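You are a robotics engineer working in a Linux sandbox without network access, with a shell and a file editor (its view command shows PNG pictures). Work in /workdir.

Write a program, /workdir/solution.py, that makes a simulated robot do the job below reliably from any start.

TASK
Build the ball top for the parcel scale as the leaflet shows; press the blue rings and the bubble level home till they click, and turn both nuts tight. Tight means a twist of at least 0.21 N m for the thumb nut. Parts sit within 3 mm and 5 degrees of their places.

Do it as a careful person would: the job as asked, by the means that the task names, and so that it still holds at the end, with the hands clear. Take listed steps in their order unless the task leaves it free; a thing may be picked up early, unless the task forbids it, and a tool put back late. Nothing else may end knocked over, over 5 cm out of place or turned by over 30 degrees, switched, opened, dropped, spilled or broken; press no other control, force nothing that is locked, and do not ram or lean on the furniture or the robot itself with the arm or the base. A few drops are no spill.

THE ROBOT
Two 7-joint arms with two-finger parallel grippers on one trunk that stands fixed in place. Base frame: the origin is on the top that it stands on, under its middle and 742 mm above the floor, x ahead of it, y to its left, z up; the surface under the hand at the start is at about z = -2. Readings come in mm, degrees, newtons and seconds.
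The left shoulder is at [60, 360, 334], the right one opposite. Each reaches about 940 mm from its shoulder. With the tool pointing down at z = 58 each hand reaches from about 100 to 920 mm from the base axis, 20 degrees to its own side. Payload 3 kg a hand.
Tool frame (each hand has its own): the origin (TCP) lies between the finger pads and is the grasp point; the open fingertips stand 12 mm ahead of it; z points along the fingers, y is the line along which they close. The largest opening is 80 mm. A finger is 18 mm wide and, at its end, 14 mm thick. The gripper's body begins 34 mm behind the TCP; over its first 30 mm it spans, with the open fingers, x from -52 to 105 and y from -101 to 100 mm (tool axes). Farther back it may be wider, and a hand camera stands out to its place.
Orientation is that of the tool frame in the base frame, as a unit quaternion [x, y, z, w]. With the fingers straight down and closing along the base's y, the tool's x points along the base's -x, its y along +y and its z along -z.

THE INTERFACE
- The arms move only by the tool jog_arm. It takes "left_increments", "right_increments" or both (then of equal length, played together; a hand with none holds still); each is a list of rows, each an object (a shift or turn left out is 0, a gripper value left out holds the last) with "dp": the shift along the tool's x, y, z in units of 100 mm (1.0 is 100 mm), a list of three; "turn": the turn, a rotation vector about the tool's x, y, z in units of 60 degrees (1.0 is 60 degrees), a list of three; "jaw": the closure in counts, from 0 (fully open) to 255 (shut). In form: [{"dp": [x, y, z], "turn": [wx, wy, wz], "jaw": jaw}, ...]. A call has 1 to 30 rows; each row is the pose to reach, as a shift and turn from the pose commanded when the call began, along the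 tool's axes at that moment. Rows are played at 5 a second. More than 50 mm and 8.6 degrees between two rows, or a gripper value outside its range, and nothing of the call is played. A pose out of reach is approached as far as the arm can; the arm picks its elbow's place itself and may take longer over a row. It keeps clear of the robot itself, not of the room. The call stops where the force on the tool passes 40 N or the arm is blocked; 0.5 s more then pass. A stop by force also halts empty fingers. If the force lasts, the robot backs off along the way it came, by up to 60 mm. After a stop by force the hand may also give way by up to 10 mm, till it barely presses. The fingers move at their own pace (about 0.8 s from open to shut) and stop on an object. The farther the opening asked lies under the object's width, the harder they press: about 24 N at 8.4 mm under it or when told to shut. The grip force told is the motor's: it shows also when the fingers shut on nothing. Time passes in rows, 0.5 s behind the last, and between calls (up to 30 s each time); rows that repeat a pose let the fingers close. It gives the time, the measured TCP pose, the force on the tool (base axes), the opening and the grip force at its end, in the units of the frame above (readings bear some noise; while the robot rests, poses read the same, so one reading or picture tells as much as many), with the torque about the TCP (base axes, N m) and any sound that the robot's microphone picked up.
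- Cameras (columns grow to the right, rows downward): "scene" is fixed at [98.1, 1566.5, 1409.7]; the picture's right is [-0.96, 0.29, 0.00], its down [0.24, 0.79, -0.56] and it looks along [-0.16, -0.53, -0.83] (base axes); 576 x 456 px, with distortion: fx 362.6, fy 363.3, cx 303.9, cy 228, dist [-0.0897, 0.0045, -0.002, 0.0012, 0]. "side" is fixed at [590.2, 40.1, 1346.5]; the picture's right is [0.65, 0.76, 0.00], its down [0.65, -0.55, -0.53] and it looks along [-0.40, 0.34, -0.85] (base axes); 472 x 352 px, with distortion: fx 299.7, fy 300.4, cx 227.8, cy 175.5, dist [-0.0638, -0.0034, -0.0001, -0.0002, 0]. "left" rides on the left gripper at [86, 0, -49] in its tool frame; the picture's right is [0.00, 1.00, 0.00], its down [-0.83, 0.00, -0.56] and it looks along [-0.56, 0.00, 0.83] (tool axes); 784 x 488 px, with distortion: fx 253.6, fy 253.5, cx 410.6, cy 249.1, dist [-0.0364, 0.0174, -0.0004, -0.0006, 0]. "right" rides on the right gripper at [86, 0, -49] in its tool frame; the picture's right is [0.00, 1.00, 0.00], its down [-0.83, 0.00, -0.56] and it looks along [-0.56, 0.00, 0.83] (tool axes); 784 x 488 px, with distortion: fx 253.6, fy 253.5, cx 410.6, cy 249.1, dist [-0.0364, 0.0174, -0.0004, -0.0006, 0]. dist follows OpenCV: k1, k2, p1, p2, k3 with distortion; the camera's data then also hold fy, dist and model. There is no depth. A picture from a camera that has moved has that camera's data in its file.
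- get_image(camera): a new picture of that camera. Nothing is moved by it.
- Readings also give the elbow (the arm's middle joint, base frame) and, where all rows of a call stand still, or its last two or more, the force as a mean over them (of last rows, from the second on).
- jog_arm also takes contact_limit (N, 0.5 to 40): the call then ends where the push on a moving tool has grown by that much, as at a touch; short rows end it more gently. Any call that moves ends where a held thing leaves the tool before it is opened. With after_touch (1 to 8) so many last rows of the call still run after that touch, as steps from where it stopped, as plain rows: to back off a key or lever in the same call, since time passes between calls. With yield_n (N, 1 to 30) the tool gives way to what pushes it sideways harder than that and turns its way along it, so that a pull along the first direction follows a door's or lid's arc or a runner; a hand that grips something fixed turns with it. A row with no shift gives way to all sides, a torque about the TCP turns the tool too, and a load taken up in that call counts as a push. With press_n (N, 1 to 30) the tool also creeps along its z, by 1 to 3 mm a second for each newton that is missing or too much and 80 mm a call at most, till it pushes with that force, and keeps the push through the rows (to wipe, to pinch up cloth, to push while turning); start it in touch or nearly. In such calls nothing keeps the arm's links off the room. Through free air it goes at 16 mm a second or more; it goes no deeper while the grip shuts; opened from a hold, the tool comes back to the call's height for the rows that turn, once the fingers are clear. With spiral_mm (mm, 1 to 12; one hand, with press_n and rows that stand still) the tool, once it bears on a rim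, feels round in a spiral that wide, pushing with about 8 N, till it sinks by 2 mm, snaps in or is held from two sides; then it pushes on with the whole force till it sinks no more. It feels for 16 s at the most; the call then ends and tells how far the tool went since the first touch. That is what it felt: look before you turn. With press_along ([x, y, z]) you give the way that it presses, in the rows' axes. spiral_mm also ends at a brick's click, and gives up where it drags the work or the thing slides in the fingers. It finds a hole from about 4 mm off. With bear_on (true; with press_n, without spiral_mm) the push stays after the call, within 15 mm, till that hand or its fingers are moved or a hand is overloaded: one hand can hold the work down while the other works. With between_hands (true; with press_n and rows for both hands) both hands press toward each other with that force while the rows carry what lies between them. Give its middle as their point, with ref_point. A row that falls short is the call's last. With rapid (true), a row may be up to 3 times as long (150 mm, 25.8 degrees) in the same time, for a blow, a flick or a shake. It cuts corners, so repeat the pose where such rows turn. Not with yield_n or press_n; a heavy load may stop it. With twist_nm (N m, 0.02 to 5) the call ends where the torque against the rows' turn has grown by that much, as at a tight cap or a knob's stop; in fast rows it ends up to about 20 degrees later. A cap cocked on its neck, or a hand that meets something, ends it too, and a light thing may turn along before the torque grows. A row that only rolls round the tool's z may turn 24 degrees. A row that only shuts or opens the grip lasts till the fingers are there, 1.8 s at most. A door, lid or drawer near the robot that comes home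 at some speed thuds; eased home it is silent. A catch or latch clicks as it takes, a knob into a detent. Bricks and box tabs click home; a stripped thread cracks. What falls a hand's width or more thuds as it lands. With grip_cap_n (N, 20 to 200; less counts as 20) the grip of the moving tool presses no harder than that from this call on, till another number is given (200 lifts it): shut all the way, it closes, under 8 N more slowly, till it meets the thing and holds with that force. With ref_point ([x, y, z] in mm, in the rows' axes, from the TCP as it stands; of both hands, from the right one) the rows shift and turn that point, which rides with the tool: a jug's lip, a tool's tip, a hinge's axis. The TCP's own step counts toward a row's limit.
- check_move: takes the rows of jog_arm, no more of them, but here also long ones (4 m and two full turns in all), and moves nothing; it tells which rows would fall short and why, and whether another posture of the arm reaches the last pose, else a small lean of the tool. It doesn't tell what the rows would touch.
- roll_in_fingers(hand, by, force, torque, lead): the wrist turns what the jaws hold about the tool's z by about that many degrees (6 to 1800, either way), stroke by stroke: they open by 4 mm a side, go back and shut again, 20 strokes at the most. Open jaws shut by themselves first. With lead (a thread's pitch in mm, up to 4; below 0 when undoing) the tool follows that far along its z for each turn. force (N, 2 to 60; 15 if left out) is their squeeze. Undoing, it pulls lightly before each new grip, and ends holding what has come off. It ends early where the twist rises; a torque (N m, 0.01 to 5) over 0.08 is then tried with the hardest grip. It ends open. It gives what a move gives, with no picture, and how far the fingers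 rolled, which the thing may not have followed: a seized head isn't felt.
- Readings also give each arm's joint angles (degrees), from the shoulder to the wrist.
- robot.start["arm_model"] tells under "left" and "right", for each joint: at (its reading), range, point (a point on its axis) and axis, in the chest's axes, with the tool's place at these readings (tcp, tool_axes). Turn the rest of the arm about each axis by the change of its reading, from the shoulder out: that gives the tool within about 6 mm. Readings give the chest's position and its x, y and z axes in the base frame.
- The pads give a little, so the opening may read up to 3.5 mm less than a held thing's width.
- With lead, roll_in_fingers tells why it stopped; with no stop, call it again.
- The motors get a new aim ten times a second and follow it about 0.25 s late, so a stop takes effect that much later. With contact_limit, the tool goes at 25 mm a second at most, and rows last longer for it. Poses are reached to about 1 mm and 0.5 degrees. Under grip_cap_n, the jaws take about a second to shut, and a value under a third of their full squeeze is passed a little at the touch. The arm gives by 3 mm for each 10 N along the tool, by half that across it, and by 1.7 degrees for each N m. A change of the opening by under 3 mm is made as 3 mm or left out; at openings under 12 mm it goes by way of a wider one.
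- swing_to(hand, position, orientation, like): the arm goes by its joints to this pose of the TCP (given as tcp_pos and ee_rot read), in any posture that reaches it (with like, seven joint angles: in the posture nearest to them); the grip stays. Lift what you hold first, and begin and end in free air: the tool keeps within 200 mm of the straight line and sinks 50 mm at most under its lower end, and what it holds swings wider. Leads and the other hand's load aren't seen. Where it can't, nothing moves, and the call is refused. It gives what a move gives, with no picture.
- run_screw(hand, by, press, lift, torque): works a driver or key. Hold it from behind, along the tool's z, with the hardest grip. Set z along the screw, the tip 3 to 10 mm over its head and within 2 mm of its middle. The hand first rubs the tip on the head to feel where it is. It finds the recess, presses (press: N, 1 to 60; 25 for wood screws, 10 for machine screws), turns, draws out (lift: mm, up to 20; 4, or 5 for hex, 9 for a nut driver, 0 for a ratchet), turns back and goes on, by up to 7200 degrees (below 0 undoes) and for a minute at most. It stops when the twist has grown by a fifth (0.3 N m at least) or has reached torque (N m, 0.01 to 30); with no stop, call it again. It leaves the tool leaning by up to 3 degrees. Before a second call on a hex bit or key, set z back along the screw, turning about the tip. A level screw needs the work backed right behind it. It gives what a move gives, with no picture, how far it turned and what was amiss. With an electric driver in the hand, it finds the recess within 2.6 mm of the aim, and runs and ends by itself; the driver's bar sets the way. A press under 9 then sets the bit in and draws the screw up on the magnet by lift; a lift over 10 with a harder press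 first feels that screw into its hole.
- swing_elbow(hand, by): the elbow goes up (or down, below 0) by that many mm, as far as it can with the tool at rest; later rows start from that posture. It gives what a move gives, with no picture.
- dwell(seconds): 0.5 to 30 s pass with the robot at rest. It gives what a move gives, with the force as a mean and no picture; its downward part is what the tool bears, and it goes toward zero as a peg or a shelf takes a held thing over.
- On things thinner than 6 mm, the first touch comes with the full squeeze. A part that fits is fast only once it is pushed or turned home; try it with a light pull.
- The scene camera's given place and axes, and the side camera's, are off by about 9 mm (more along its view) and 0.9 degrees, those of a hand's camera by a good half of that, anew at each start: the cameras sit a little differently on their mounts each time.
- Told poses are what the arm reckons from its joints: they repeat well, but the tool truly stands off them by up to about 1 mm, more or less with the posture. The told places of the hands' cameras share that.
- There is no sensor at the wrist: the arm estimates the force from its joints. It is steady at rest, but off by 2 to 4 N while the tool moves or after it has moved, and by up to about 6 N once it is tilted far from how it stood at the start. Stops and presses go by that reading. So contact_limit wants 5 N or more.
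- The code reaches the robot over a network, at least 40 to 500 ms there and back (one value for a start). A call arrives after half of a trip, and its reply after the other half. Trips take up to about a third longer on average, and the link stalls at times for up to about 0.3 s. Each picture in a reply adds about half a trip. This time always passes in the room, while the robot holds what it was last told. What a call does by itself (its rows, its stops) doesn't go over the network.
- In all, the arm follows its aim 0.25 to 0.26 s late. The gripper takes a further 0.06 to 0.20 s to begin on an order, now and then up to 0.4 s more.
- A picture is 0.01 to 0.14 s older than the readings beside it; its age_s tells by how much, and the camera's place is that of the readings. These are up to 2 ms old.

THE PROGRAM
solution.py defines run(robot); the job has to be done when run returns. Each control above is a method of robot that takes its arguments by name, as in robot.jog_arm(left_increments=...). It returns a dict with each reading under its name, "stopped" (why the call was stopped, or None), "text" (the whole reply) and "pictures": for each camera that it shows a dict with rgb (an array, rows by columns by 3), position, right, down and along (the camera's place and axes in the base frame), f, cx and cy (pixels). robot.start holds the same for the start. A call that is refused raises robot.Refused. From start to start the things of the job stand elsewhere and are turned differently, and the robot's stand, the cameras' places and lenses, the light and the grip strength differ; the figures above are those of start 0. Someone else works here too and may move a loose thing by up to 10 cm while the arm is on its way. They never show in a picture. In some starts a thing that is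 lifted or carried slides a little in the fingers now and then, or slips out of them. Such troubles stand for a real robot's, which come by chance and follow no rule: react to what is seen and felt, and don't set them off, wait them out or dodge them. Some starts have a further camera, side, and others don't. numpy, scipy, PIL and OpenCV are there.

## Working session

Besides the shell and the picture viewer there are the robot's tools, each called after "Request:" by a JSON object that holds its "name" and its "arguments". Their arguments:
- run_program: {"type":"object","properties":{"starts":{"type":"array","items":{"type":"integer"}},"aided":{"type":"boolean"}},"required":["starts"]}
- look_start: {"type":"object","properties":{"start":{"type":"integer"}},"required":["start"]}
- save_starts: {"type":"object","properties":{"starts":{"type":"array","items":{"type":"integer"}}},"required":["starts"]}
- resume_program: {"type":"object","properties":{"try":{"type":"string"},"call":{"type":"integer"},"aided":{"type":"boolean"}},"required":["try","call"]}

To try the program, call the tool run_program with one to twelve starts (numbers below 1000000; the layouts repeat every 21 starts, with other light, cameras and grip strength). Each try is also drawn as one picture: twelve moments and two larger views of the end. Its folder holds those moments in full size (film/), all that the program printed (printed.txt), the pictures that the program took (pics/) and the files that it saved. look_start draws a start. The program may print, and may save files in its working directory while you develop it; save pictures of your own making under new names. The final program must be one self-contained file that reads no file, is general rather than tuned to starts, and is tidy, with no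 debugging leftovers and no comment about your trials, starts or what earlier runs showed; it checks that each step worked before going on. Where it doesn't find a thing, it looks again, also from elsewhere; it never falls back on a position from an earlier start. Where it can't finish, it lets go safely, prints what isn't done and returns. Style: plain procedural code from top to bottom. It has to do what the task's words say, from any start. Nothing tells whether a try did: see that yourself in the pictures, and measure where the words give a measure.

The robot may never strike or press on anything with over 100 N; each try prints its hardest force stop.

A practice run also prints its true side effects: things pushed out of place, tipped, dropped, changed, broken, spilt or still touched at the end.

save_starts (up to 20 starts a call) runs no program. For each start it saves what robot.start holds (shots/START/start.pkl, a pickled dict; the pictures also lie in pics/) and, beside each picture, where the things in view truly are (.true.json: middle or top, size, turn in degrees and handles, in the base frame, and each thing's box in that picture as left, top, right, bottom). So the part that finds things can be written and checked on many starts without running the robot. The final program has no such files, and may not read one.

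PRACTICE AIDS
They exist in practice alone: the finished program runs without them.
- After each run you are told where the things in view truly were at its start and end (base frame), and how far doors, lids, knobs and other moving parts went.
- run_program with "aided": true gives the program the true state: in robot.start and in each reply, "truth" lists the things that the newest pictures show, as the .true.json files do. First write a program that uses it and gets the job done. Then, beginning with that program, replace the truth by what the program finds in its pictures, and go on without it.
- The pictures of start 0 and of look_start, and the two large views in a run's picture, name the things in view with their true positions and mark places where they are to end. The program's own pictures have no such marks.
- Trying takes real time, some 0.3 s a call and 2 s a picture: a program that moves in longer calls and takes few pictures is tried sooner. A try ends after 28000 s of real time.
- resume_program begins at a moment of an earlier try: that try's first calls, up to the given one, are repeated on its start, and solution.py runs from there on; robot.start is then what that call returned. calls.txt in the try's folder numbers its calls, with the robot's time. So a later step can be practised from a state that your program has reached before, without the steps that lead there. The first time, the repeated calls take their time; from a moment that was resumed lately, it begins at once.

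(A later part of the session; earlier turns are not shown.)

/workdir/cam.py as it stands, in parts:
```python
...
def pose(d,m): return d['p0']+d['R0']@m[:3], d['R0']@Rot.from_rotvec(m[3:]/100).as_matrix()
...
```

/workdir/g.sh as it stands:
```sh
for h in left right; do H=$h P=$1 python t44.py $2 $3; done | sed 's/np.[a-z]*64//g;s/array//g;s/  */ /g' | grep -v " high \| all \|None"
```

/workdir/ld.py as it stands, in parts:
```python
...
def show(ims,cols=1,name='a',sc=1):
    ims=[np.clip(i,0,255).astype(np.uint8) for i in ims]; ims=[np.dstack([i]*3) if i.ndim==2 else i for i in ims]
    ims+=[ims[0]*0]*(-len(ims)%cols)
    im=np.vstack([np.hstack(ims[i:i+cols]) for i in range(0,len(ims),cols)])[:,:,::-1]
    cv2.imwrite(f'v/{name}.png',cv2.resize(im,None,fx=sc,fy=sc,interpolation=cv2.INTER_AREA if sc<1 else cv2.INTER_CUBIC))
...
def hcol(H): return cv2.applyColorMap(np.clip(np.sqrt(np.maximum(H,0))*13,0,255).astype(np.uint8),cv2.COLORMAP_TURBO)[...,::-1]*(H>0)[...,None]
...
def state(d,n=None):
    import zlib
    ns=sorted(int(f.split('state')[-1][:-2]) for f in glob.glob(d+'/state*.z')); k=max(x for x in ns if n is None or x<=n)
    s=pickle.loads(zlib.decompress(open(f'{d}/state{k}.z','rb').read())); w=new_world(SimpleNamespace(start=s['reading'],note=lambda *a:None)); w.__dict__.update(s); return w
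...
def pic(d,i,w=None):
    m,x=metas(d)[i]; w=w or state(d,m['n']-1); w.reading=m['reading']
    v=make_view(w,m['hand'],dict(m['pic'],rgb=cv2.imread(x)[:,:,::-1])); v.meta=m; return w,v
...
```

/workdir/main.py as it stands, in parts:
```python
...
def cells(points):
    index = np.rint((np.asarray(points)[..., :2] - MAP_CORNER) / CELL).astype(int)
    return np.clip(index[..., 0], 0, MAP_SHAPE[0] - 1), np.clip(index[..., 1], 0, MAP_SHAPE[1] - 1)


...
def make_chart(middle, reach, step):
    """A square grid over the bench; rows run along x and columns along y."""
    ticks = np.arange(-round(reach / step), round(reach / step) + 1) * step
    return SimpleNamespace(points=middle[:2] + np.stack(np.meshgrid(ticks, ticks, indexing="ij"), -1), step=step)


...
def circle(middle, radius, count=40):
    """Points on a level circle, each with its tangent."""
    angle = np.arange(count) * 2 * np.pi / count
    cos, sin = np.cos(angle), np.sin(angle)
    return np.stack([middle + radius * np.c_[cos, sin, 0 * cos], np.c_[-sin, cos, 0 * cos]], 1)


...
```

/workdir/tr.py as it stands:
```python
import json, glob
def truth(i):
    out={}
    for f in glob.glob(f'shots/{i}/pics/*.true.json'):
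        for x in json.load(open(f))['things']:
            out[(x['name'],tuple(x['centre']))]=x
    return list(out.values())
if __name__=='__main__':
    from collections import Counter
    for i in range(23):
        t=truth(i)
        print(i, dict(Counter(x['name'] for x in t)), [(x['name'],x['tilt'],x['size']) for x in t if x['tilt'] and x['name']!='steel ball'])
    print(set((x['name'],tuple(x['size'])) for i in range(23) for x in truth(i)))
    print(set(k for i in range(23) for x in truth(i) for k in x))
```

Request:
{"name": "run_program", "arguments": {"starts": [148,149,151,152,153,154]}}

```text
start 148: the program ran to its end; ended at 1155 s after 681 calls; force stops 0; side effects: none; picture: runs/061_start148/film.png
truly, at the start (base frame, mm): ball top platter middle [381.0, 424.0, 25.0], turned -101.0 degrees; ball cup middle [237.0, 393.0, 7.0], turned -15.0 degrees; steel ball middle [405.0, 637.0, 4.0], turned 107.0 degrees; ball cup middle [182.0, 582.0, 7.0], turned 63.0 degrees; steel ball middle [407.0, 195.0, 4.0], turned -121.0 degrees; ball cup middle [269.0, 691.0, 7.0], turned 128.0 degrees; steel ball middle [260.0, 464.0, 4.0], turned 81.0 degrees; ball cup middle [338.0, 688.0, 7.0], turned 97.0 degrees; steel ball middle [492.0, 95.0, 4.0], turned 163.0 degrees; ball cup middle [568.0, 552.0, 7.0], turned -136.0 degrees; steel ball middle [488.0, 147.0, 4.0], turned 163.0 degrees; stop bar middle [616.0, 626.0, 4.0], turned 176.0 degrees; retaining ring middle [256.0, 266.0, -3.0], turned 88.0 degrees; retaining ring middle [260.0, 165.0, -3.0], turned -3.0 degrees; retaining ring middle [331.0, 230.0, -3.0], turned 60.0 degrees; retaining ring middle [155.0, 360.0, -3.0], turned 115.0 degrees
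truly, at the end (base frame, mm): ball top platter middle [381.0, 424.0, 25.0], turned -101.0 degrees; ball cup middle [316.0, 356.0, 17.0], turned 120.0 degrees; steel ball middle [416.0, 499.0, 30.0], turned 64.0 degrees; ball cup middle [345.0, 513.0, 17.0], turned -120.0 degrees; steel ball middle [374.0, 426.0, 30.0], turned -51.0 degrees; ball cup middle [386.0, 343.0, 17.0], turned 18.0 degrees; steel ball middle [316.0, 355.0, 30.0], turned 62.0 degrees; ball cup middle [416.0, 499.0, 17.0], turned 127.0 degrees; steel ball middle [386.0, 343.0, 30.0], turned -158.0 degrees; ball cup middle [374.0, 426.0, 17.0], turned 170.0 degrees; steel ball middle [344.0, 513.0, 30.0], turned -137.0 degrees; stop bar middle [450.0, 412.0, 34.0], turned 80.0 degrees; retaining ring middle [374.0, 426.0, 30.0], turned -173.0 degrees; retaining ring middle [416.0, 499.0, 30.0], turned -173.0 degrees; retaining ring middle [386.0, 343.0, 30.0], turned -160.0 degrees; retaining ring middle [316.0, 356.0, 30.0], turned -106.0 degrees
The ball top is built.

start 149: the program ran to its end; ended at 1081 s after 644 calls; force stops 0; side effects: none; picture: runs/061_start149/film.png
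truly, at the start (base frame, mm): ball top platter middle [628.0, 664.0, 29.0], turned -123.0 degrees; ball cup middle [758.0, 937.0, 12.0], turned 50.0 degrees; steel ball middle [772.0, 568.0, 8.0], turned -81.0 degrees; ball cup middle [491.0, 875.0, 12.0], turned 155.0 degrees; steel ball middle [548.0, 404.0, 8.0], turned -153.0 degrees; ball cup middle [732.0, 814.0, 12.0], turned 94.0 degrees; steel ball middle [644.0, 270.0, 8.0], turned 86.0 degrees; ball cup middle [561.0, 855.0, 12.0], turned 90.0 degrees; steel ball middle [678.0, 852.0, 8.0], turned -129.0 degrees; ball cup middle [430.0, 771.0, 12.0], turned 61.0 degrees; steel ball middle [642.0, 432.0, 14.0], turned 58.0 degrees; stop bar middle [861.0, 778.0, 9.0], turned -123.0 degrees; retaining ring middle [378.0, 664.0, 1.0], turned -25.0 degrees; retaining ring middle [593.0, 355.0, 1.0], turned 90.0 degrees; retaining ring middle [435.0, 542.0, 1.0], turned 52.0 degrees; retaining ring middle [524.0, 500.0, 1.0], turned -28.0 degrees
truly, at the end (base frame, mm): ball top platter middle [628.0, 664.0, 29.0], turned -123.0 degrees; ball cup middle [540.0, 625.0, 22.0], turned -137.0 degrees; steel ball middle [621.0, 669.0, 34.0], turned -37.0 degrees; ball cup middle [601.0, 586.0, 22.0], turned 62.0 degrees; steel ball middle [601.0, 586.0, 34.0], turned -166.0 degrees; ball cup middle [628.0, 760.0, 22.0], turned 156.0 degrees; steel ball middle [541.0, 625.0, 34.0], turned -78.0 degrees; ball cup middle [621.0, 669.0, 22.0], turned 86.0 degrees; steel ball middle [628.0, 760.0, 34.0], turned -109.0 degrees; ball cup middle [688.0, 721.0, 22.0], turned -32.0 degrees; steel ball middle [688.0, 721.0, 34.0], turned 136.0 degrees; stop bar middle [687.0, 626.0, 39.0], turned -123.0 degrees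; retaining ring middle [621.0, 669.0, 34.0], turned -79.0 degrees; retaining ring middle [628.0, 760.0, 34.0], turned -33.0 degrees; retaining ring middle [540.0, 625.0, 34.0], turned 175.0 degrees; retaining ring middle [601.0, 586.0, 34.0], turned -130.0 degrees
The ball top is built.

start 151: the program ran to its end; ended at 1351 s after 609 calls; force stops 0; side effects: none; picture: runs/061_start151/film.png
truly, at the start (base frame, mm): ball top platter middle [374.0, 302.0, 28.0], turned -100.0 degrees; ball cup middle [199.0, 478.0, 11.0], turned 13.0 degrees; steel ball middle [493.0, 307.0, 7.0], turned 110.0 degrees; ball cup middle [241.0, 547.0, 11.0], turned -159.0 degrees; steel ball middle [250.0, 332.0, 7.0], turned 74.0 degrees; ball cup middle [195.0, 275.0, 11.0], turned 60.0 degrees; steel ball middle [410.0, 82.0, 7.0], turned 58.0 degrees; ball cup middle [400.0, 505.0, 11.0], turned 106.0 degrees; steel ball middle [213.0, 118.0, 7.0], turned 126.0 degrees; ball cup middle [329.0, 499.0, 11.0], turned -88.0 degrees; steel ball middle [472.0, 202.0, 7.0], turned -130.0 degrees; stop bar middle [564.0, 469.0, 8.0], turned -95.0 degrees; retaining ring middle [79.0, 169.0, 0.0], turned 48.0 degrees; retaining ring middle [289.0, 94.0, 0.0], turned -135.0 degrees; retaining ring middle [514.0, -16.0, 0.0], turned -97.0 degrees; retaining ring middle [362.0, 21.0, 0.0], turned -55.0 degrees
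truly, at the end (base frame, mm): ball top platter middle [374.0, 302.0, 28.0], turned -100.0 degrees; steel ball middle [338.0, 391.0, 33.0], turned 139.0 degrees; ball cup middle [379.0, 219.0, 21.0], turned 71.0 degrees; steel ball middle [309.0, 233.0, 33.0], turned 97.0 degrees; ball cup middle [309.0, 234.0, 21.0], turned 160.0 degrees; steel ball middle [378.0, 220.0, 33.0], turned -6.0 degrees; ball cup middle [408.0, 378.0, 21.0], turned 145.0 degrees; steel ball middle [408.0, 378.0, 33.0], turned 37.0 degrees; steel ball middle [366.0, 304.0, 33.0], turned -42.0 degrees; stop bar middle [443.0, 289.0, 38.0], turned -101.0 degrees; retaining ring middle [309.0, 234.0, 34.0], turned 76.0 degrees; retaining ring middle [408.0, 378.0, 34.0], turned -56.0 degrees; retaining ring middle [366.0, 303.0, 34.0], turned 68.0 degrees; retaining ring middle [379.0, 219.0, 34.0], turned -165.0 degrees; retaining ring middle [337.0, 391.0, 34.0], turned 120.0 degrees; bubble level middle [312.0, 314.0, 25.0], turned 57.0 degrees
The ball top is built.

start 152: the program ran to its end; ended at 1349 s after 594 calls; force stops 1, the hardest at 41 N; side effects: none; picture: runs/061_start152/film.png
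truly, at the start (base frame, mm): ball top platter middle [271.0, 380.0, 25.0], turned 91.0 degrees; ball cup middle [212.0, 581.0, 8.0], turned -165.0 degrees; steel ball middle [470.0, 367.0, 9.0], turned 142.0 degrees; ball cup middle [415.0, 548.0, 8.0], turned -174.0 degrees; steel ball middle [266.0, 60.0, 4.0], turned -27.0 degrees; ball cup middle [140.0, 522.0, 8.0], turned 124.0 degrees; steel ball middle [553.0, 61.0, 4.0], turned -39.0 degrees; ball cup middle [308.0, 555.0, 8.0], turned 55.0 degrees; steel ball middle [360.0, 34.0, 4.0], turned -173.0 degrees; ball cup middle [571.0, 609.0, 8.0], turned -126.0 degrees; steel ball middle [440.0, -25.0, 4.0], turned 149.0 degrees; stop bar middle [473.0, 534.0, 5.0], turned -93.0 degrees; retaining ring middle [102.0, 65.0, -2.0], turned 65.0 degrees; retaining ring middle [171.0, 139.0, -2.0], turned -19.0 degrees; retaining ring middle [642.0, 44.0, -2.0], turned 35.0 degrees; retaining ring middle [385.0, 119.0, -2.0], turned 79.0 degrees
truly, at the end (base frame, mm): ball top platter middle [324.0, 124.0, 25.0], turned 93.0 degrees; ball cup middle [332.0, 124.0, 18.0], turned -22.0 degrees; steel ball middle [379.0, 47.0, 30.0], turned 60.0 degrees; ball cup middle [300.0, 203.0, 18.0], turned -91.0 degrees; steel ball middle [71.0, 780.0, 4.0], turned -156.0 degrees; ball cup middle [379.0, 46.0, 18.0], turned -123.0 degrees; steel ball middle [332.0, 125.0, 30.0], turned -64.0 degrees; ball cup middle [308.0, 43.0, 18.0], turned -43.0 degrees; steel ball middle [307.0, 43.0, 30.0], turned 88.0 degrees; ball cup middle [372.0, 206.0, 18.0], turned 14.0 degrees; steel ball middle [300.0, 203.0, 30.0], turned -28.0 degrees; stop bar middle [473.0, 534.0, 5.0], turned -93.0 degrees; retaining ring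 middle [102.0, 65.0, -2.0], turned 65.0 degrees; retaining ring middle [46.0, 194.0, -2.0], turned -95.0 degrees; retaining ring middle [171.0, 139.0, -2.0], turned -19.0 degrees; retaining ring middle [642.0, 44.0, -2.0], turned 35.0 degrees
Not finished: the ball wouldn't go in. Not fitted: 1 x ball, 5 x ring, 1 x level, 1 x bar, 2 x nut

start 153: the program ran to its end; ended at 919 s after 588 calls; force stops 0; side effects: none; picture: runs/061_start153/film.png
truly, at the start (base frame, mm): ball top platter middle [462.0, 488.0, 27.0], turned 53.0 degrees; ball cup middle [572.0, 658.0, 10.0], turned 4.0 degrees; steel ball middle [586.0, 373.0, 11.0], turned 59.0 degrees; ball cup middle [592.0, 805.0, 10.0], turned 20.0 degrees; steel ball middle [558.0, 138.0, 6.0], turned -138.0 degrees; ball cup middle [439.0, 794.0, 10.0], turned 84.0 degrees; steel ball middle [399.0, 666.0, 6.0], turned 168.0 degrees; ball cup middle [507.0, 743.0, 10.0], turned 80.0 degrees; steel ball middle [507.0, 671.0, 6.0], turned -7.0 degrees; ball cup middle [704.0, 577.0, 10.0], turned 111.0 degrees; steel ball middle [511.0, 209.0, 6.0], turned -46.0 degrees; stop bar middle [813.0, 616.0, 7.0], turned -47.0 degrees; retaining ring middle [333.0, 567.0, -1.0], turned 66.0 degrees; retaining ring middle [361.0, 325.0, -1.0], turned -83.0 degrees; retaining ring middle [647.0, 523.0, -1.0], turned -162.0 degrees; retaining ring middle [425.0, 291.0, -1.0], turned 133.0 degrees
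truly, at the end (base frame, mm): ball top platter middle [461.0, 488.0, 27.0], turned 53.0 degrees; ball cup middle [493.0, 565.0, 20.0], turned -143.0 degrees; steel ball middle [456.0, 393.0, 32.0], turned 15.0 degrees; ball cup middle [397.0, 436.0, 20.0], turned 5.0 degrees; steel ball middle [552.0, 521.0, 32.0], turned -20.0 degrees; ball cup middle [468.0, 484.0, 20.0], turned 27.0 degrees; steel ball middle [397.0, 436.0, 32.0], turned -39.0 degrees; ball cup middle [552.0, 522.0, 20.0], turned -8.0 degrees; steel ball middle [494.0, 565.0, 32.0], turned 131.0 degrees; ball cup middle [456.0, 393.0, 20.0], turned 44.0 degrees; steel ball middle [469.0, 484.0, 32.0], turned -35.0 degrees; stop bar middle [405.0, 530.0, 37.0], turned -126.0 degrees; retaining ring middle [493.0, 565.0, 32.0], turned 129.0 degrees; retaining ring middle [456.0, 393.0, 32.0], turned 140.0 degrees; retaining ring middle [397.0, 436.0, 32.0], turned 100.0 degrees; retaining ring middle [468.0, 484.0, 32.0], turned 126.0 degrees
The ball top is built.

start 154: the program ran to its end; ended at 1067 s after 625 calls; force stops 0; side effects: none; picture: runs/061_start154/film.png
truly, at the start (base frame, mm): ball top platter middle [316.0, 138.0, 31.0], turned -84.0 degrees; ball cup middle [302.0, 379.0, 14.0], turned -149.0 degrees; steel ball middle [400.0, -76.0, 10.0], turned -34.0 degrees; ball cup middle [165.0, 219.0, 14.0], turned 13.0 degrees; steel ball middle [160.0, 60.0, 10.0], turned -69.0 degrees; ball cup middle [185.0, 404.0, 14.0], turned -67.0 degrees; steel ball middle [440.0, -146.0, 10.0], turned 17.0 degrees; ball cup middle [370.0, 427.0, 14.0], turned -60.0 degrees; steel ball middle [285.0, -99.0, 10.0], turned 110.0 degrees; ball cup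 middle [501.0, 405.0, 14.0], turned -4.0 degrees; steel ball middle [575.0, -170.0, 10.0], turned 62.0 degrees; stop bar middle [448.0, 320.0, 11.0], turned -85.0 degrees; retaining ring middle [139.0, 118.0, 4.0], turned -66.0 degrees; retaining ring middle [343.0, -127.0, 4.0], turned -100.0 degrees; retaining ring middle [117.0, -11.0, 4.0], turned 131.0 degrees; retaining ring middle [162.0, -163.0, 4.0], turned 155.0 degrees
truly, at the end (base frame, mm): ball top platter middle [316.0, 138.0, 31.0], turned -84.0 degrees; ball cup middle [308.0, 137.0, 24.0], turned 82.0 degrees; steel ball middle [256.0, 213.0, 36.0], turned 72.0 degrees; ball cup middle [256.0, 213.0, 24.0], turned 13.0 degrees; steel ball middle [307.0, 137.0, 36.0], turned -62.0 degrees; ball cup middle [272.0, 54.0, 24.0], turned -72.0 degrees; steel ball middle [328.0, 219.0, 36.0], turned -167.0 degrees; ball cup middle [327.0, 220.0, 24.0], turned -56.0 degrees; steel ball middle [272.0, 54.0, 36.0], turned -20.0 degrees; ball cup middle [344.0, 61.0, 24.0], turned -121.0 degrees; steel ball middle [344.0, 60.0, 36.0], turned -44.0 degrees; stop bar middle [385.0, 145.0, 41.0], turned -85.0 degrees; retaining ring middle [256.0, 213.0, 37.0], turned -40.0 degrees; retaining ring middle [344.0, 61.0, 37.0], turned -87.0 degrees; retaining ring middle [272.0, 54.0, 37.0], turned -117.0 degrees; retaining ring middle [308.0, 137.0, 37.0], turned -159.0 degrees
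The ball top is built.
```

```bash
cd /workdir; python sm.py 061 | cut -c1-400; grep -n "STEP\|FAILED\|looked\|left the tool\|passed its" runs/061_start152/log.txt | sed -e 's/np.[a-z]*64//g' | tail -32 | cut -c1-200
```

```text
061_start148  SHIFT [0. 0.]|cu|cu|cu|cus|cu-12|ba|ba|ba|ba|ba24(0.52)|ri|riR|ri-12|ri-12|ba-33~ RAKE (array([154.5, 660.3, looka|riR-33~|riR|les|bas|nu 2110:T-0.16 2140:T-0.04|nu 2090:T0.01 2430:T-0.16 2460:T0.02
061_start149  SHIFT [0. 0.]|cu|cu|cu12 FAIL@103 looka|cu|cu-12|le-12~ SLIP@160 FAIL@161 looka|ba-12~|ba-33~ RAKE (array([ 581.6, looka|cu-24|ba|ba|ba|ba held[2 0 2 0 0]|ba|ri|ri|ri|ri|ri|le|ba|nu 880:T0.04 2360:T-0.16 2390:T-0.19|nu 1800:T-0.02 2150:T-0.07 2480:T0.05 2510:T-0.15
061_start151  SHIFT [0. 0.]|cus|cu|cu|cu12s|cuR-24|ba|ba|ba(0.09) FAIL@247 looka|ba12|ba12|ri|ri|ri|riR|riR-12|les|ba(0.46)|nu 2080:T-0.08 2110:T-0.16|nus 2100:T-0.1 2130:T-0.21
061_start152  SHIFT [ 60.|ri~ SHIFT [ 60.|nu~ SHIFT [ 60.|ba~ SHIFT [ 60.|ba~ SHIFT [ 60. HIT@142 SHIFT [ 50. SHIFT [0. 0.]|cu|cu|cu|cu FAIL@248 looka|cu-12 held[ 0 0 -5 0 0]|cu SLIP@325 FAIL@328 looka looka|ba FAIL@360 looka|ba|ba|ba|ba|ba FAIL@464 looka looka(0.04) looke|Sb~|Sb~|Sb~|Sb~|Sb~|Sb~|Sb~|Sb~|Sb~|Sb~|SbR~ FAIL@560 looka|ba|ba
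061_start153  SHIFT [0. 0.]|cu|cus|cu|cu|cu FAIL@157 looka|cu|ba|ba|ba|ba|ba12|ri|ri|ri|ri|ri|le|ba|nu 2090:T-0.06 2120:T0.04(0.57)|nu 2110:T-0.18 2140:T-0.23(0.57)
061_start154  SHIFT [0. 0.]|cus|cu|cuR FAIL@147 looka|cu|cuR-12|cu-12s|ba|ba|ba|baR|ba|ri|ri|ri|riR|ri-12|leR|bas|nu 2090:T0.04 2120:T-0.08|nu 2110:T-0.09 2140:T-0.2
374:STEP cup (80, -52) [639.  596.   -8.4] left 10.8 True 80 pitch 0 [  0 -13  38   1 240] 0 [(5), (3)] [-30.   0. 280.]
409:325 704s/680 jog_a l conta=6 [372.9 206.4  50.1] F [-2 -1  1] Mz -0.06 op 0.0 q [ 20  10   4 164  -8   6  65]  stopped in row 6 (left hand): the held thing left the tool; cp is now the measured on
414:FAILED
431:   looked about 5 ['cup'] []
450:   looked about 5 [] [('upturned cup', 367.0, 207.0, 22.0, 0.62)]
453:STEP ball (-80, 20) [ 71.2 780.2  -8.4] left 0.6 True 37.0 pitch 0 [ 0  0 18  0 20] 0 [(5), (5)] [ 0.  0. 80.]
465:FAILED
479:   looked about 5 [] []
480:STEP ball (-80, 20) [496.6   4.8  -8.1] left 0.6 True 37.0 pitch 0 [  0   0  18   0 270] 0 [(4), (5)] [ 0.  0. 80.]
516:STEP ball (80, 20) [437.2 -19.   -8. ] left 4.0 True 37.0 pitch 0 [  0   0  18   0 260] 0 [(3), (4)] [ 0.  0. 80.]
546:STEP ball (0, -8) [547.7  63.5  -8.1] left 4.6 True 37.0 pitch 0 [ 0  0 18  0 28] 0 [(3), (3)] [  0.  -0. 160.]
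581:STEP ball (-80, -52) [471.  367.1  -4.7] left 0.8 True 37.0 pitch 0 [ 0  0 18  0 25] 0 [(3), (5)] [ 0.  0. 80.]
611:STEP ball (80, -52) [ 71.9 780.4  -8. ] left 12.6 True 37.0 pitch 0 [  0   0  18   0 140] 0 [(5), (5)] [ 0.  0. 80.]
623:FAILED
638:   looked about 5 ['ball'] []
656:   looked about 5 ['ball'] []
708:   looked everywhere 19 [] []
709:STEP Sball (80, -52) [-216.3   -3.9   -8.3] left 11.3 False 38.0 pitch 0 [  0   0  16   0 330] 0 [(5), (5)] [ 0.  0. 80.]
711:STEP Sball (80, -52) [-216.3   -3.9   -8.3] left 11.6 False 38.0 pitch 0 [  0   0  16   0 220] 0 [(5), (4)] [ 0.  0. 80.]
713:STEP Sball (80, -52) [-216.3   -3.9   -8.3] left 11.7 False 38.0 pitch 0 [  0   0  16   0 140] 0 [(5), (4)] [ 0.  0. 80.]
715:STEP Sball (80, -52) [-216.3   -3.9   -8.3] left 11.7 False 38.0 pitch 0 [ 0  0 16  0 50] 0 [(5), (4)] [ 0.  0. 80.]
717:STEP Sball (80, -52) [-216.3   -3.9   -8.3] left 12.6 False 38.0 pitch 0 [ 0  0 16  0  0] 0 [(5), (5)] [ 0.  0. 80.]
719:STEP Sball (80, -52) [-216.3   -3.9   -8.3] left 12.9 False 38.0 pitch 0 [  0   0  16   0 330] 0 [(5), (5)] [ 0.  0. 80.]
721:STEP Sball (80, -52) [-216.3   -3.9   -8.3] left 13.0 False 38.0 pitch 0 [ 0  0 16  0  0] 0 [(5), (5)] [ 0.  0. 80.]
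723:STEP Sball (80, -52) [-216.3   -3.9   -8.3] left 13.2 False 38.0 pitch 0 [  0   0  16   0 220] 0 [(5), (4)] [ 0.  0. 80.]
725:STEP Sball (80, -52) [-216.3   -3.9   -8.3] left 13.2 False 38.0 pitch 0 [  0   0  16   0 147] 0 [(5), (4)] [ 0.  0. 80.]
727:STEP Sball (80, -52) [-216.3   -3.9   -8.3] left 13.6 False 38.0 pitch 0 [ 0  0 16  0 30] 0 [(5), (5)] [ 0.  0. 80.]
729:STEP Sball (80, -52) [-216.3   -3.9   -8.3] right 15.1 False 38.0 pitch 0 [ 0  0 16  0 30] 0 [(5), (5)] [ 0.  0. 80.]
744:FAILED
773:   looked about 5 [] []
774:STEP ball (80, -52) [ 71.9 780.4  -8. ] left 24.8 True 37.0 pitch 0 [  0   0  18   0 180] 0 [(5), (5)] [ 0.  0. 80.]
776:STEP ball (80, -52) [ 71.9 780.4  -8. ] left 24.8 True 37.0 pitch 0 [  0   0  18   0 100] 0 [(5), (5)] [ 0.  0. 80.]
```

```bash
cd /workdir && sed -n '453,465p;611,623p;709,713p;774,780p' runs/061_start152/log.txt | sed -e 's/np.[a-z]*64//g' | cut -c1-250; grep -n "^142 " -B3 -A4 runs/061_start152/log.txt | cut -c1-200
```

```text
STEP ball (-80, 20) [ 71.2 780.2  -8.4] left 0.6 True 37.0 pitch 0 [ 0  0 18  0 20] 0 [(5), (5)] [ 0.  0. 80.]
351 769s/744 jog_a l [292.9 107.5 226.7] F [ 0 -2 -1] Mz -0.09 op 36.6 q [ 45 -26   1 162   6  45  70] 
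352 772s/746 swing l [423.5 499.9 201.2] F [ 1 -2  0] Mz -0.11 op 36.6 q [-21 -14  -1 156   2  39  61] dq 1
353 774s/747 swing l [352.7 639.4 166. ] F [-1 -1  0] Mz -0.07 op 36.6 q [-43  -6  -1 155   2  32  58] dq 1
354 775s/748 swing l [228.  739.3 128.2] F [0 0 0] Mz -0.05 op 36.6 q [-53   1 -13 154   2  25  54] dq 13
355 778s/749 swing l [ 70.7 780.1  88.4] F [ 0  0 -2] Mz -0.1 op 36.6 q [-85   9  -3 152   1  19  51] dq 3
356 pic 73 left
   seen again ball 0.98 0.53 [0. 0. 0.]
357 780s/750 jog_a l [ 71.3 779.8  43.4] F [ 0 -1  1] Mz -0.12 op 36.6 q [-85  18  -2 151   3  12  49] 
358 781s/751 jog_a l [ 71.5 780.4  36.3] F [-1  0  0] Mz -0.14 op 36.6 q [-85  19  -2 150   4  11  49] 
359 783s/752 jog_a l conta=6 [ 71.3 780.8  23.8] F [ 1  0 -1] Mz -0.09 op 36.6 q [-86  22  -1 150   4   8  48]  stopped in row 7 (left hand): F changed by as much as was asked; cp now lies on the row's line, as far along a
360 785s/753 jog_a l [ 71.1 780.   88.9] F [ 0  1 -1] Mz -0.09 op 36.6 q [-83   9  -5 152   2  18  50] 
FAILED
STEP ball (80, -52) [ 71.9 780.4  -8. ] left 12.6 True 37.0 pitch 0 [  0   0  18   0 140] 0 [(5), (5)] [ 0.  0. 80.]
455 951s/866 jog_a l [377.8  47.4 100.1] F [-1 -1 -2] Mz -0.13 op 36.6 q [ 42  10   2 148  -1  22 -12] 
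456 954s/868 swing l [461.5 522.2 174.9] F [-2 -1 -1] Mz 0.06 op 36.6 q [-21  -4  -1 150   0  34  20] dq 2
457 956s/869 swing l [369.1 660.5 145.6] F [-1 -1 -2] Mz -0.16 op 36.6 q [-32   1 -12 151   1  29  30] dq 13
458 958s/870 swing l [231.9 751.4 117.4] F [ 0 -1 -2] Mz -0.1 op 36.6 q [-64   5  -2 151   0  24  40] dq 3
459 960s/870 swing l [ 71.2 780.6  89.4] F [1 0 0] Mz 0.02 op 36.6 q [-85   9  -3 152   2  19  50] dq 3
460 pic 95 left
   seen again ball 0.98 0.55 [0. 0. 0.]
461 962s/872 jog_a l [ 71.  780.8  43.6] F [ 1 -1  0] Mz 0.01 op 36.6 q [-85  18  -2 151   4  12  48] 
462 963s/873 jog_a l [ 72.6 780.4  35.8] F [-1  0 -1] Mz -0.01 op 36.6 q [-84  19  -3 150   4  10  49] 
463 966s/874 jog_a l conta=6 [ 72.4 780.8  24. ] F [-1  0  0] Mz -0.04 op 36.6 q [-85  22  -3 150   4   9  48]  stopped in row 6 (left hand): F changed by as much as was asked; cp now lies on the row's line, as far along a
464 968s/875 jog_a l [ 72.5 780.   88.9] F [ 0 -1  0] Mz 0.05 op 36.6 q [-82   9  -6 152   2  19  50] 
FAILED
STEP Sball (80, -52) [-216.3   -3.9   -8.3] left 11.3 False 38.0 pitch 0 [  0   0  16   0 330] 0 [(5), (5)] [ 0.  0. 80.]
537 1115s/995 jog_a l [586.3 409.9 323.1] F [ 0 -1  0] Mz -0.12 op 37.7 q [ -4  -1   3 121 -15  64 -68] 
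STEP Sball (80, -52) [-216.3   -3.9   -8.3] left 11.6 False 38.0 pitch 0 [  0   0  16   0 220] 0 [(5), (4)] [ 0.  0. 80.]
538 1124s/1006 jog_a l [586.3 410.  323.1] F [ 0 -1  0] Mz -0.13 op 37.7 q [ -4  -1   3 121 -15  64 -68] 
STEP Sball (80, -52) [-216.3   -3.9   -8.3] left 11.7 False 38.0 pitch 0 [  0   0  16   0 140] 0 [(5), (4)] [ 0.  0. 80.]
STEP ball (80, -52) [ 71.9 780.4  -8. ] left 24.8 True 37.0 pitch 0 [  0   0  18   0 180] 0 [(5), (5)] [ 0.  0. 80.]
584 1314s/1199 jog_a l [-235.9   25.7  227.5] F [ 1 -1  1] Mz -0.12 op 37.4 q [115  -8  16 144   9  45  67] 
STEP ball (80, -52) [ 71.9 780.4  -8. ] left 24.8 True 37.0 pitch 0 [  0   0  18   0 100] 0 [(5), (5)] [ 0.  0. 80.]
585 1328s/1217 jog_a l [-235.9   25.7  227.5] F [ 1 -1  1] Mz -0.12 op 37.4 q [115  -8  16 144   9  45  67] 
585 swing_to left REFUSED it found no way there; nothing moved [-45.6 297.4 626.3] [114.  -70.   34.4 128.8 -31.3 119.2  51.5]
586 1339s/1232 swing l [-181.3  104.3  449.5] F [-3  0 -2] Mz 0.16 op 37.4 q [118 -38  23 137 -13  82  61] dq 3
587 1341s/1233 swing l [-45.6 297.4 626.4] F [-5 -1 -3] Mz 0.22 op 37.4 q [138 -56  29 126 -37 132  70] dq 24
154-139 326s/394 jog_a l [303.6 341.1  41.8] F [ 3  0 -1] Mz -0.09 op 76.6 q [-95 -32 109 162  64  53 -20] 
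155-140 330s/396 jog_a l conta=10 [304.  341.5  21.6] F [2 0 1] Mz -0.06 op 76.6 q [-101  -36  117  161   69   52  -23] 
156-141 332s/397 jog_a l [303.  341.9  21.7] F [-1  0  0] Mz -0.11 op 68.1 q [-101  -36  116  161   70   52  -23] 
157:142 335s/399 jog_a l [308.7 321.5  23.9] F [ 3 -4  2] Mz -0.08 op 67.3 q [-97 -34 116 160  70  51 -19]  stopped in row 8 (left hand): F passed its limit at 41 N (the readings are from after the st
158-143 336s/400 jog_a l [308.1 323.1  23.8] F [2 0 1] Mz -0.11 op 77.3 q [-97 -35 116 160  69  52 -19] 
159-144 339s/401 jog_a l [308.4 323.4 103.3] F [ 1 -1 -1] Mz -0.13 op 77.3 q [-68 -33  81 165  54  61  -9] 
160-145 pic 32 left
161-   platter 0.99 [-0.8  0.  -0.   0.1]
```

```bash
cd /workdir && python - <<'E'
from ld import *
d='runs/061_start152'
w,v=pic(d,73,state(d,350)); w2,v2=pic(d,76,state(d,350))
show([v.rgb,v2.rgb],2,sc=0.9)
print(w.wall,w.front)
E
grep -n "\[ *7[01]\.[0-9]* *7[78][0-9]" runs/061_start152/log.txt | head -5 | cut -c1-200
```

```text
(array([ 1.  , -0.01]), np.float64(724.6812435909432)) 44.656234293271766
144:131 304s/378 swing l [ 71.8 779.9  90.4] F [ 0 -1 -2] Mz -0.01 op 23.7 q [-90   9   1 152   0  19  32] dq 1
146:133 310s/382 jog_a l conta=6 [ 71.1 780.4   8.9] F [-2  0 -1] Mz 0.1 op 23.7 q [-89  24   0 149   0   7  31]  stopped in row 9 (left hand): F changed by as much as was asked; cp now lies on the ro
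147:134 312s/383 jog_a l [ 71.1 780.4   8.9] F [-2  0 -1] Mz 0.1 op 32.6 q [-89  24   0 149   0   7  31] 
148:135 314s/384 jog_a l [ 71.3 779.6  90.1] F [ 0  0 -2] Mz -0.06 op 32.6 q [-88   9  -1 152   1  19  31] 
150:136 319s/390 jog_a l [ 71.3 779.9  90. ] F [ 0  0 -2] Mz -0.08 op 76.6 q [-88   9  -1 152   1  19  31] 
```

View /workdir/v/a.png

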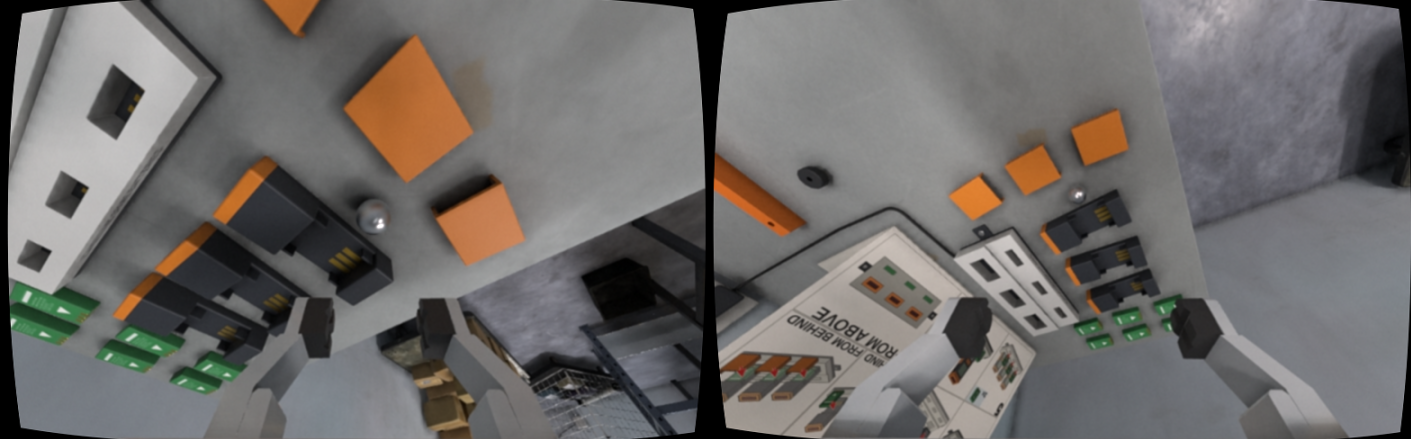

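```bash
cd /workdir && cat src/55_room.py; sed -n 234,300p src/60_parts.py; grep -n -A22 "^def note_backdrop" src/60_parts.py | cut -d- -f2-
```

```text
# ---------------------------------------------------------------- the room

def stereo_points(w, first, second):
    """Points on the edges in the room that two pictures agree on."""
    eye, other_eye = camera_pose(first)[0], camera_pose(second)[0]
    base, right, span = np.linalg.norm(other_eye - eye), unit(other_eye - eye), 160
    down = unit(np.cross(right, UP))
    lens = np.array([[250, 0, 500 + span], [0, 250, 500], [0, 0, 1]])
    to_rays = np.array([right, down, np.cross(right, down)]).T @ np.linalg.inv(lens)
    least = 250 * base / (eye[2] - w.bench + 40)
    pair = []
    for view, slide in ((first, 0), (second, least)):
        matrix = view.lens @ camera_pose(view)[1].T @ to_rays @ [[1, 0, -slide], [0, 1, 0], [0, 0, 1]]
        layers = np.dstack([view.rgb, cv2.erode(view.uncovered, np.ones((5, 5)))])
        pair.append(warp(layers, matrix, (1000 + span, 1000)))
    left, top, width, height = cv2.boundingRect(np.uint8(pair[0][:, span:, 3] > 0.99))
    one, two = (image[top:top + height, left:left + span + width] for image in pair)
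    matcher = cv2.StereoSGBM_create(0, span, 3, P1=216, P2=1300, disp12MaxDiff=1, preFilterCap=63, uniquenessRatio=12,
                                    speckleWindowSize=40, speckleRange=1, mode=cv2.STEREO_SGBM_MODE_HH4)
    strips = zip(*(np.array_split(np.uint8(np.minimum(image[..., :3], 255)), 4) for image in (one, two)))
    slides = np.vstack([matcher.compute(*strip) for strip in strips]) / 16
    rows, columns = np.indices(slides.shape)
    two = sample(two, np.stack([columns - slides, rows], -1))
    good = (slides > 0) & (one[..., 3] * two[..., 3] > 0.99) & (cv2.blur(np.abs(one - two).sum(2), (3, 3)) < 30)
    across, along = (np.abs(cv2.Sobel(one, -1, *order, scale=1 / 8)).max(2) for order in ((1, 0), (0, 1)))
    slope = np.hypot(across, along)
    good &= (across > 3) & (across > 0.4 * slope) & (slope > 0.8 * cv2.dilate(slope, np.ones((5, 5))))
    rays = np.c_[columns[good] + left, rows[good] + top, np.ones(good.sum())] @ to_rays.T
    return eye + rays * (250 * base / (least + slides[good]))[:, None]


def count_votes(clouds):
    """For each point of the clouds, how many of them have a point in the same small cube."""
    keys = [np.floor(cloud / 6 + 1000).astype(np.int64) @ [1, 2000, 4000000] for cloud in clouds]
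    cubes, counts = np.unique(np.concatenate([np.unique(key) for key in keys]), return_counts=True)
    return counts[np.searchsorted(cubes, np.concatenate(keys))]


def find_boards(w, points):
    """A height map of the large leaning boards among the points, each as a clean plane."""
    boards, spots, points = np.zeros(MAP_SHAPE, np.float32), map_points(), points - w.bench * UP
    points = points[points[:, 2] > 60]
    taken = np.zeros(MAP_SHAPE, np.uint8)
    taken[cells(points)] = 1
    labels, stats = cv2.connectedComponentsWithStats(grow(1 - grow(1 - grow(taken, 15), 30), 24))[1:3]
    for label in 1 + np.flatnonzero(stats[1:, cv2.CC_STAT_AREA] * CELL ** 2 > 10000):
        own = points[labels[cells(points)] == label]
        flat, weight = np.c_[own[:, :2], np.ones(len(own))], np.ones(len(own))
        for scale in (30, 15, 8, 5, 5):
            plane = np.linalg.lstsq(flat * weight[:, None], own[:, 2] * weight, rcond=None)[0]
            weight = 1 / (1 + ((flat @ plane - own[:, 2]) / scale) ** 2)
        if np.mean(weight > 0.3) > 0.6:
            own, foot, height = own[weight > 0.3], unit([-plane[1], plane[0]]), spots @ plane[:2] + plane[2]
            ends, top = np.percentile(own[:, :2] @ foot, [0.3, 99.7]), np.percentile(own[:, 2], 99.95)
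            inset = np.minimum(spots @ foot - ends[0], ends[1] - spots @ foot)
            within = (inset > 0) & (height > -4) & (height < top + 80 * (inset > 50))
            boards[within] = np.maximum(boards, np.clip(height, 4, top + 5))[within]
    return boards


def find_wall(w, views, points):
    """The wall's normal and distance: the edge where it meets the bench, or else the line behind all points.

    The top of the shadow at the wall's foot may show as a clearer edge, five cells behind the true one.
    """
    chart = make_chart(w.platter, 750, CELL)
    edges = blend(views, chart, w.bench, faintest=2.0)[1]
    taken = np.zeros(MAP_SHAPE, np.float32)
    taken[cells(points)] = 1
    things = map_points()[(taken > 0) & (cv2.blur(taken, (5, 5)) > 0.2)] - w.platter[:2]
    lines = []
    for angle in np.radians(w.ahead + np.arange(-15, 15.1, 0.25)):
        normal = np.array([np.cos(angle), np.sin(angle)])
        hindmost = np.sort(things @ normal)[-15:][0]
        band = np.rint(((chart.points - w.platter[:2]) @ normal - hindmost) / CELL).astype(int) + 9
        near = (band >= 0) & (band < 50)
        length = np.bincount(band[near], np.maximum((edges[near] * np.exp(-2j * angle)).real - 0.2, 0), 50) * CELL
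        best = 5 + length[5:].argmax()
        if length[best] > 60:
            true = best - 5 * (length[best - 5] > length[best] / 3)
            lines.append((length[best], hindmost + (true - 9) * CELL, normal))
        else:
            lines.append((-hindmost, hindmost, normal))
    w.dbg, depth, normal = max(lines, key=lambda found: found[0])
    return normal, depth + normal @ w.platter[:2]


def map_room(w, views):
    """Makes a height map of all that stands on the bench, and of the wall behind it."""
    eyes = [camera_pose(view)[0] for view in views]
    clouds = [stereo_points(w, views[i], views[j]) for i in range(len(views)) for j in range(i)
              if 50 < np.linalg.norm(eyes[i] - eyes[j]) < 130 + 0.22 * eyes[i][2] and abs(eyes[i][2] - eyes[j][2]) < 80]
    clouds = [c[(c[:, 2] > w.bench - 8) & (np.linalg.norm(c[:, :2] - w.platter[:2], axis=1) < 900)] for c in clouds]
    points, votes = np.vstack(clouds), count_votes(clouds)
    w.tall = find_boards(w, points[votes >= 2])
    points = points[votes >= np.where(points[:, 2] > w.bench + 40, 4, 3)]
    for hand in SIDE:
        points = points[np.linalg.norm((points - shoulder(hand))[:, :2], axis=1) > 75 + 0.4 * points[:, 2]]
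    w.room = np.zeros(MAP_SHAPE, np.float32)
    np.maximum.at(w.room, cells(points), points[:, 2] - w.bench)
    w.room = np.where(grow(w.tall, 9) > 0, w.tall, w.room)
    for view in views:
        view.clear = clear_sight(w, view, w.tall, 50)
    w.wall = find_wall(w, views, points)
    w.room[map_points() @ w.wall[0] > w.wall[1]] = WALL_HEIGHT


def find_platter(w):
    """Looks over the bench from close to each shoulder till the platter shows; gives that picture."""
    for hand in SIDE:
        park(w, OTHER[hand])
        for height, distance, slant in ((HIGH_SURVEY, 400, 12), (470, 520, 22), (470, 300, 0)):
            for bearing in np.array([0, -40, 40]) * SIDE[hand]:
                spot = shoulder(hand) + turn([0, 0, bearing]) @ [distance, 0, 0]
                view = look_at(w, hand, spot, height, bearing, slant)
                w.platter = view and spot_platter(w, view)
                if w.platter is not None:
                    return view
    return None


def look_round(w, hand, spots, height):
    views = []
    for x, y, yaw, slant in spots:
        spot = w.platter[:3] + turn([0, 0, w.ahead]) @ [x, y, 0]
        if np.linalg.norm(spot - shoulder(hand)) > 130:
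            views.append(look_at(w, hand, spot, height, w.ahead + yaw, slant))
    return [view for view in views if view]


def look_closely(w):
    """Pictures of all the bench round the platter, and into the gaps beside the leaflet."""
    views = look_round(w, w.main, LOW_SPOTS, LOW_SURVEY)
    for side in (-1, 1):
        views += look_round(w, w.main, np.array(GAP_SPOTS) * [1, side, side, 1], LOW_SURVEY + 70)
    return views


def measure_room(w, views):
    measure_mount(views)
    w.platter = fit_platter(w, views, w.platter, (20, 20, 20, 20, 0.001), calibrate=True)[0]
    w.bench = w.platter[2] - PLATTER_TOP
    map_room(w, views)


def survey(w):
    """Finds the platter, the bench's height, the camera's mount and what is in the way; gives the closer pictures."""
    set_obstacles(w, np.full(MAP_SHAPE, TALLEST_THING))
    for hand in SIDE:
        measure_mount([make_view(w, hand, w.reading["pictures"][hand])])
    for hand in SIDE:
        shift_by(w, hand, max(TALLEST_THING + 50 - w.aim[hand][0][2], 0) * UP)
        park(w, hand)
    first = find_platter(w)
    if not first:
        raise Unfinished("the platter wasn't found")
    w.main, askew = first.hand, 45 + 15 * SIDE[first.hand]
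    w.ahead = (w.platter[3] + askew) % 90 - askew
    behind = (map_points() - w.platter[:2]) @ turn([0, 0, w.ahead])[:2, 0] > 270
    set_obstacles(w, np.where(behind, WALL_HEIGHT, TALLEST_THING))
    high = [first] + look_round(w, w.main, HIGH_SPOTS, HIGH_SURVEY)
    measure_room(w, high)
    set_obstacles(w, np.maximum(grow(w.room, 15) + 15, 120))
    low = look_closely(w)
    measure_room(w, high + low)
    return low
def free_cells(w, points):
    """Which points on the bench or the platter have none of the known parts on them."""
    taken = [footprint(part.kind, part.pose, points, 4) for part in w.parts]
    taken += [footprint(part.kind, seat_pose(w, part.kind, part.spot), points, 12 * (part.kind == "nut"))
              for part in w.built]
    return ~np.any(taken, 0)


def likely_cells(w, kind, views, chart, base):
    """For each cell of the bench or the platter, from 0 to 1, how well a part of that shape may lie there."""
    likely = free_cells(w, chart.points) & (w.room[cells(chart.points)] < 70)
    likely &= platter_footprint(w, chart.points, -6) if base else ~platter_footprint(w, chart.points, 8)
    for x, y, z, radius in FIXED_SPHERES[FIXED_SPHERES[:, 2] < 50]:
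        likely &= np.linalg.norm(chart.points - [x, y], axis=2) > max(radius + 14, 64)
    if not w.backdrops or kind in UPRIGHT and not base:
        return likely
    fresh = band_mean(novelty(w, views, chart, base), chart, 0, KINDS[kind].radius)
    return likely * (fresh if kind in STRAYS else ramp(fresh, 0.1, 0.7))


def admit(w, part):
    if missing(w, part.kind.split()[-1]) and all(np.linalg.norm(p.pose[:3] - part.pose[:3]) > 15 for p in w.parts):
        w.parts.append(part)


def list_parts(w, views, middle, reach):
    """Renews the list of the loose parts round a place: on the bench, and else fallen over or onto the platter.

    Faint finds, and parts that weren't seen again, only fill the gaps that are left after all the clear ones.
    """
    chart, earlier, faint = make_chart(middle, reach + 25, 1.25), w.parts, []
    w.parts = [part for part in earlier
               if np.abs(part.pose[:2] - middle[:2]).max() > reach - KINDS[part.kind].length / 2
               or misses(w, part) > 1 or sum(sight_of(view, part.pose) for view in views) < 1]
    beside = masked(w, views, work_heights(w, []), 24) if w.dropped else views
    for shapes in (UPRIGHT, TUMBLED if w.dropped else (), [kind for kind in STRAYS if kind.split()[-1] in w.dropped]):
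        for base, kind in product((0, PLATTER_TOP), shapes):
            count = missing(w, kind.split()[-1])
            if not count:
                continue
            likely = likely_cells(w, kind, views, chart, base) * (np.abs(chart.points - middle[:2]).max(2) < reach)
            for part in spot_parts(w, kind, views if base else beside, chart, w.bench + base, likely, count):
                known = any(old.kind == part.kind and np.abs(old.pose - part.pose)[:2].max() < 8 for old in earlier)
                if part.score > CLEAR_SCORE or kind not in STRAYS and (known or kind == "bar" or not w.dropped):
                    admit(w, part)
                elif kind not in STRAYS or reach == WHOLE_BENCH:
                    faint.append((part.score - (kind in STRAYS), part))
    faint += [(CLEAR_SCORE - 0.14 * misses(w, part), part) for part in earlier if part.kind in UPRIGHT]
    for _, part in sorted(faint, key=lambda find: -find[0]):
        admit(w, part)


def work_heights(w, loose):
    """A height map of the platter with all that is built in, and of some loose parts."""
    points = map_points()
    heights = PLATTER_TOP * platter_footprint(w, points, 1)
    for stud in STUDS:
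        heights[np.linalg.norm(points - on_platter(w, stud)[:2], axis=2) < 5] = STUD_TOP
    for part in w.built:
        part.pose = seat_pose(w, part.kind, part.spot)
    for part in loose + w.built:
        covered = footprint(part.kind, part.pose, points, 1)
        heights[covered] = np.maximum(heights[covered], part.pose[2] - w.bench + KINDS[part.kind].height)
    return heights


def note_obstacles(w, but=()):
201:def note_backdrop(w, views, base):
    """Keeps the darkest and lightest shade and the edges that each cell has with no part on it."""
    shade, edges, seen = texture(w, views, make_chart(w.platter, 170 if base else 720, 1.25), base)
    near, wide = np.ones((3, 3)), np.ones((31, 31))
    edges = np.where(seen, cv2.dilate(edges, near), cv2.dilate(cv2.erode(edges, np.ones((2, 2))), wide))
    shades = cv2.erode(np.where(seen, shade, 0), near), cv2.dilate(np.where(seen, shade, 255), near)
    w.backdrops[base] = w.platter, np.dstack([*shades, edges.clip(0.08)]).astype(np.float16)


def novelty(w, views, chart, base):
    """For each cell of the bench or the platter, from 0 to 1, how much it looks as if something new lay there."""
    (platter, backdrop), (shade, edges, seen) = w.backdrops[base], texture(w, views, chart, base)
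    now = w.platter if base else platter
    offsets = (chart.points - now[:2]) @ turn([0, 0, now[3] - platter[3]])[:2, :2]
    darkest, lightest, known = np.moveaxis(sample(backdrop, offsets[..., ::-1] / 1.25 + len(backdrop) // 2), 2, 0)
    fresh = np.maximum(ramp(edges - 1.3 * known, 0, 0.5), ramp(np.maximum(darkest - shade, shade - lightest), 45, 70))
    clutter = np.maximum(w.room - 11, grow(w.room * (w.room < 100) * (grow(w.tall, 15) == 0), 9))
    fresh *= seen & (known > 0) & (clutter[cells(chart.points)] < 14)
    fresh = cv2.morphologyEx(fresh, cv2.MORPH_OPEN, np.ones((3, 3)))
    return cv2.morphologyEx(fresh, cv2.MORPH_CLOSE, np.ones((13, 13)))


def misses(w, part):
```

```bash
cd /workdir && grep -n -A14 "^def texture" src/60_parts.py | cut -d- -f2-; python - <<'E'
from ld import *
ims=[]
for d in ('runs/061_start152','runs/061_start153'):
    w=state(d,100); P,b=w.backdrops[0]; b=b.astype(np.float32); ch=make_chart(P,720,1.25)
    H=hcol(w.room)[cells(ch.points)]
    sh=np.dstack([b[...,0]]*3); e=np.dstack([b[...,2]*255]*3)
    for im in (H,sh,e):
        im=np.ascontiguousarray(np.clip(im,0,255).astype(np.uint8))
        for p in w.parts:
            c=(p.pose[:2]-P[:2])/1.25+len(b)//2; cv2.circle(im,(int(c[1]),int(c[0])),10,(255,0,255),3)
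        ims.append(im[::-1,::-1])
show(ims,3,sc=0.4)
E
```

```text
192:def texture(w, views, chart, base):
    """For each cell just over the bench or the platter, past all known parts: its shade, its edges and if it shows."""
    sums, total = 0, 1e-6
    for view in masked(w, views, grow(work_heights(w, w.parts), 3), base + 1):
        rgb, weight = flatten(view, chart, w.bench + base + 10)
        sums, total = sums + weight * [rgb.min(2), np.abs(edge_field(rgb, 4))], total + weight
    return *(sums / total), total > 0.08


def note_backdrop(w, views, base):
    """Keeps the darkest and lightest shade and the edges that each cell has with no part on it."""
    shade, edges, seen = texture(w, views, make_chart(w.platter, 170 if base else 720, 1.25), base)
    near, wide = np.ones((3, 3)), np.ones((31, 31))
    edges = np.where(seen, cv2.dilate(edges, near), cv2.dilate(cv2.erode(edges, np.ones((2, 2))), wide))
    shades = cv2.erode(np.where(seen, shade, 0), near), cv2.dilate(np.where(seen, shade, 255), near)
```

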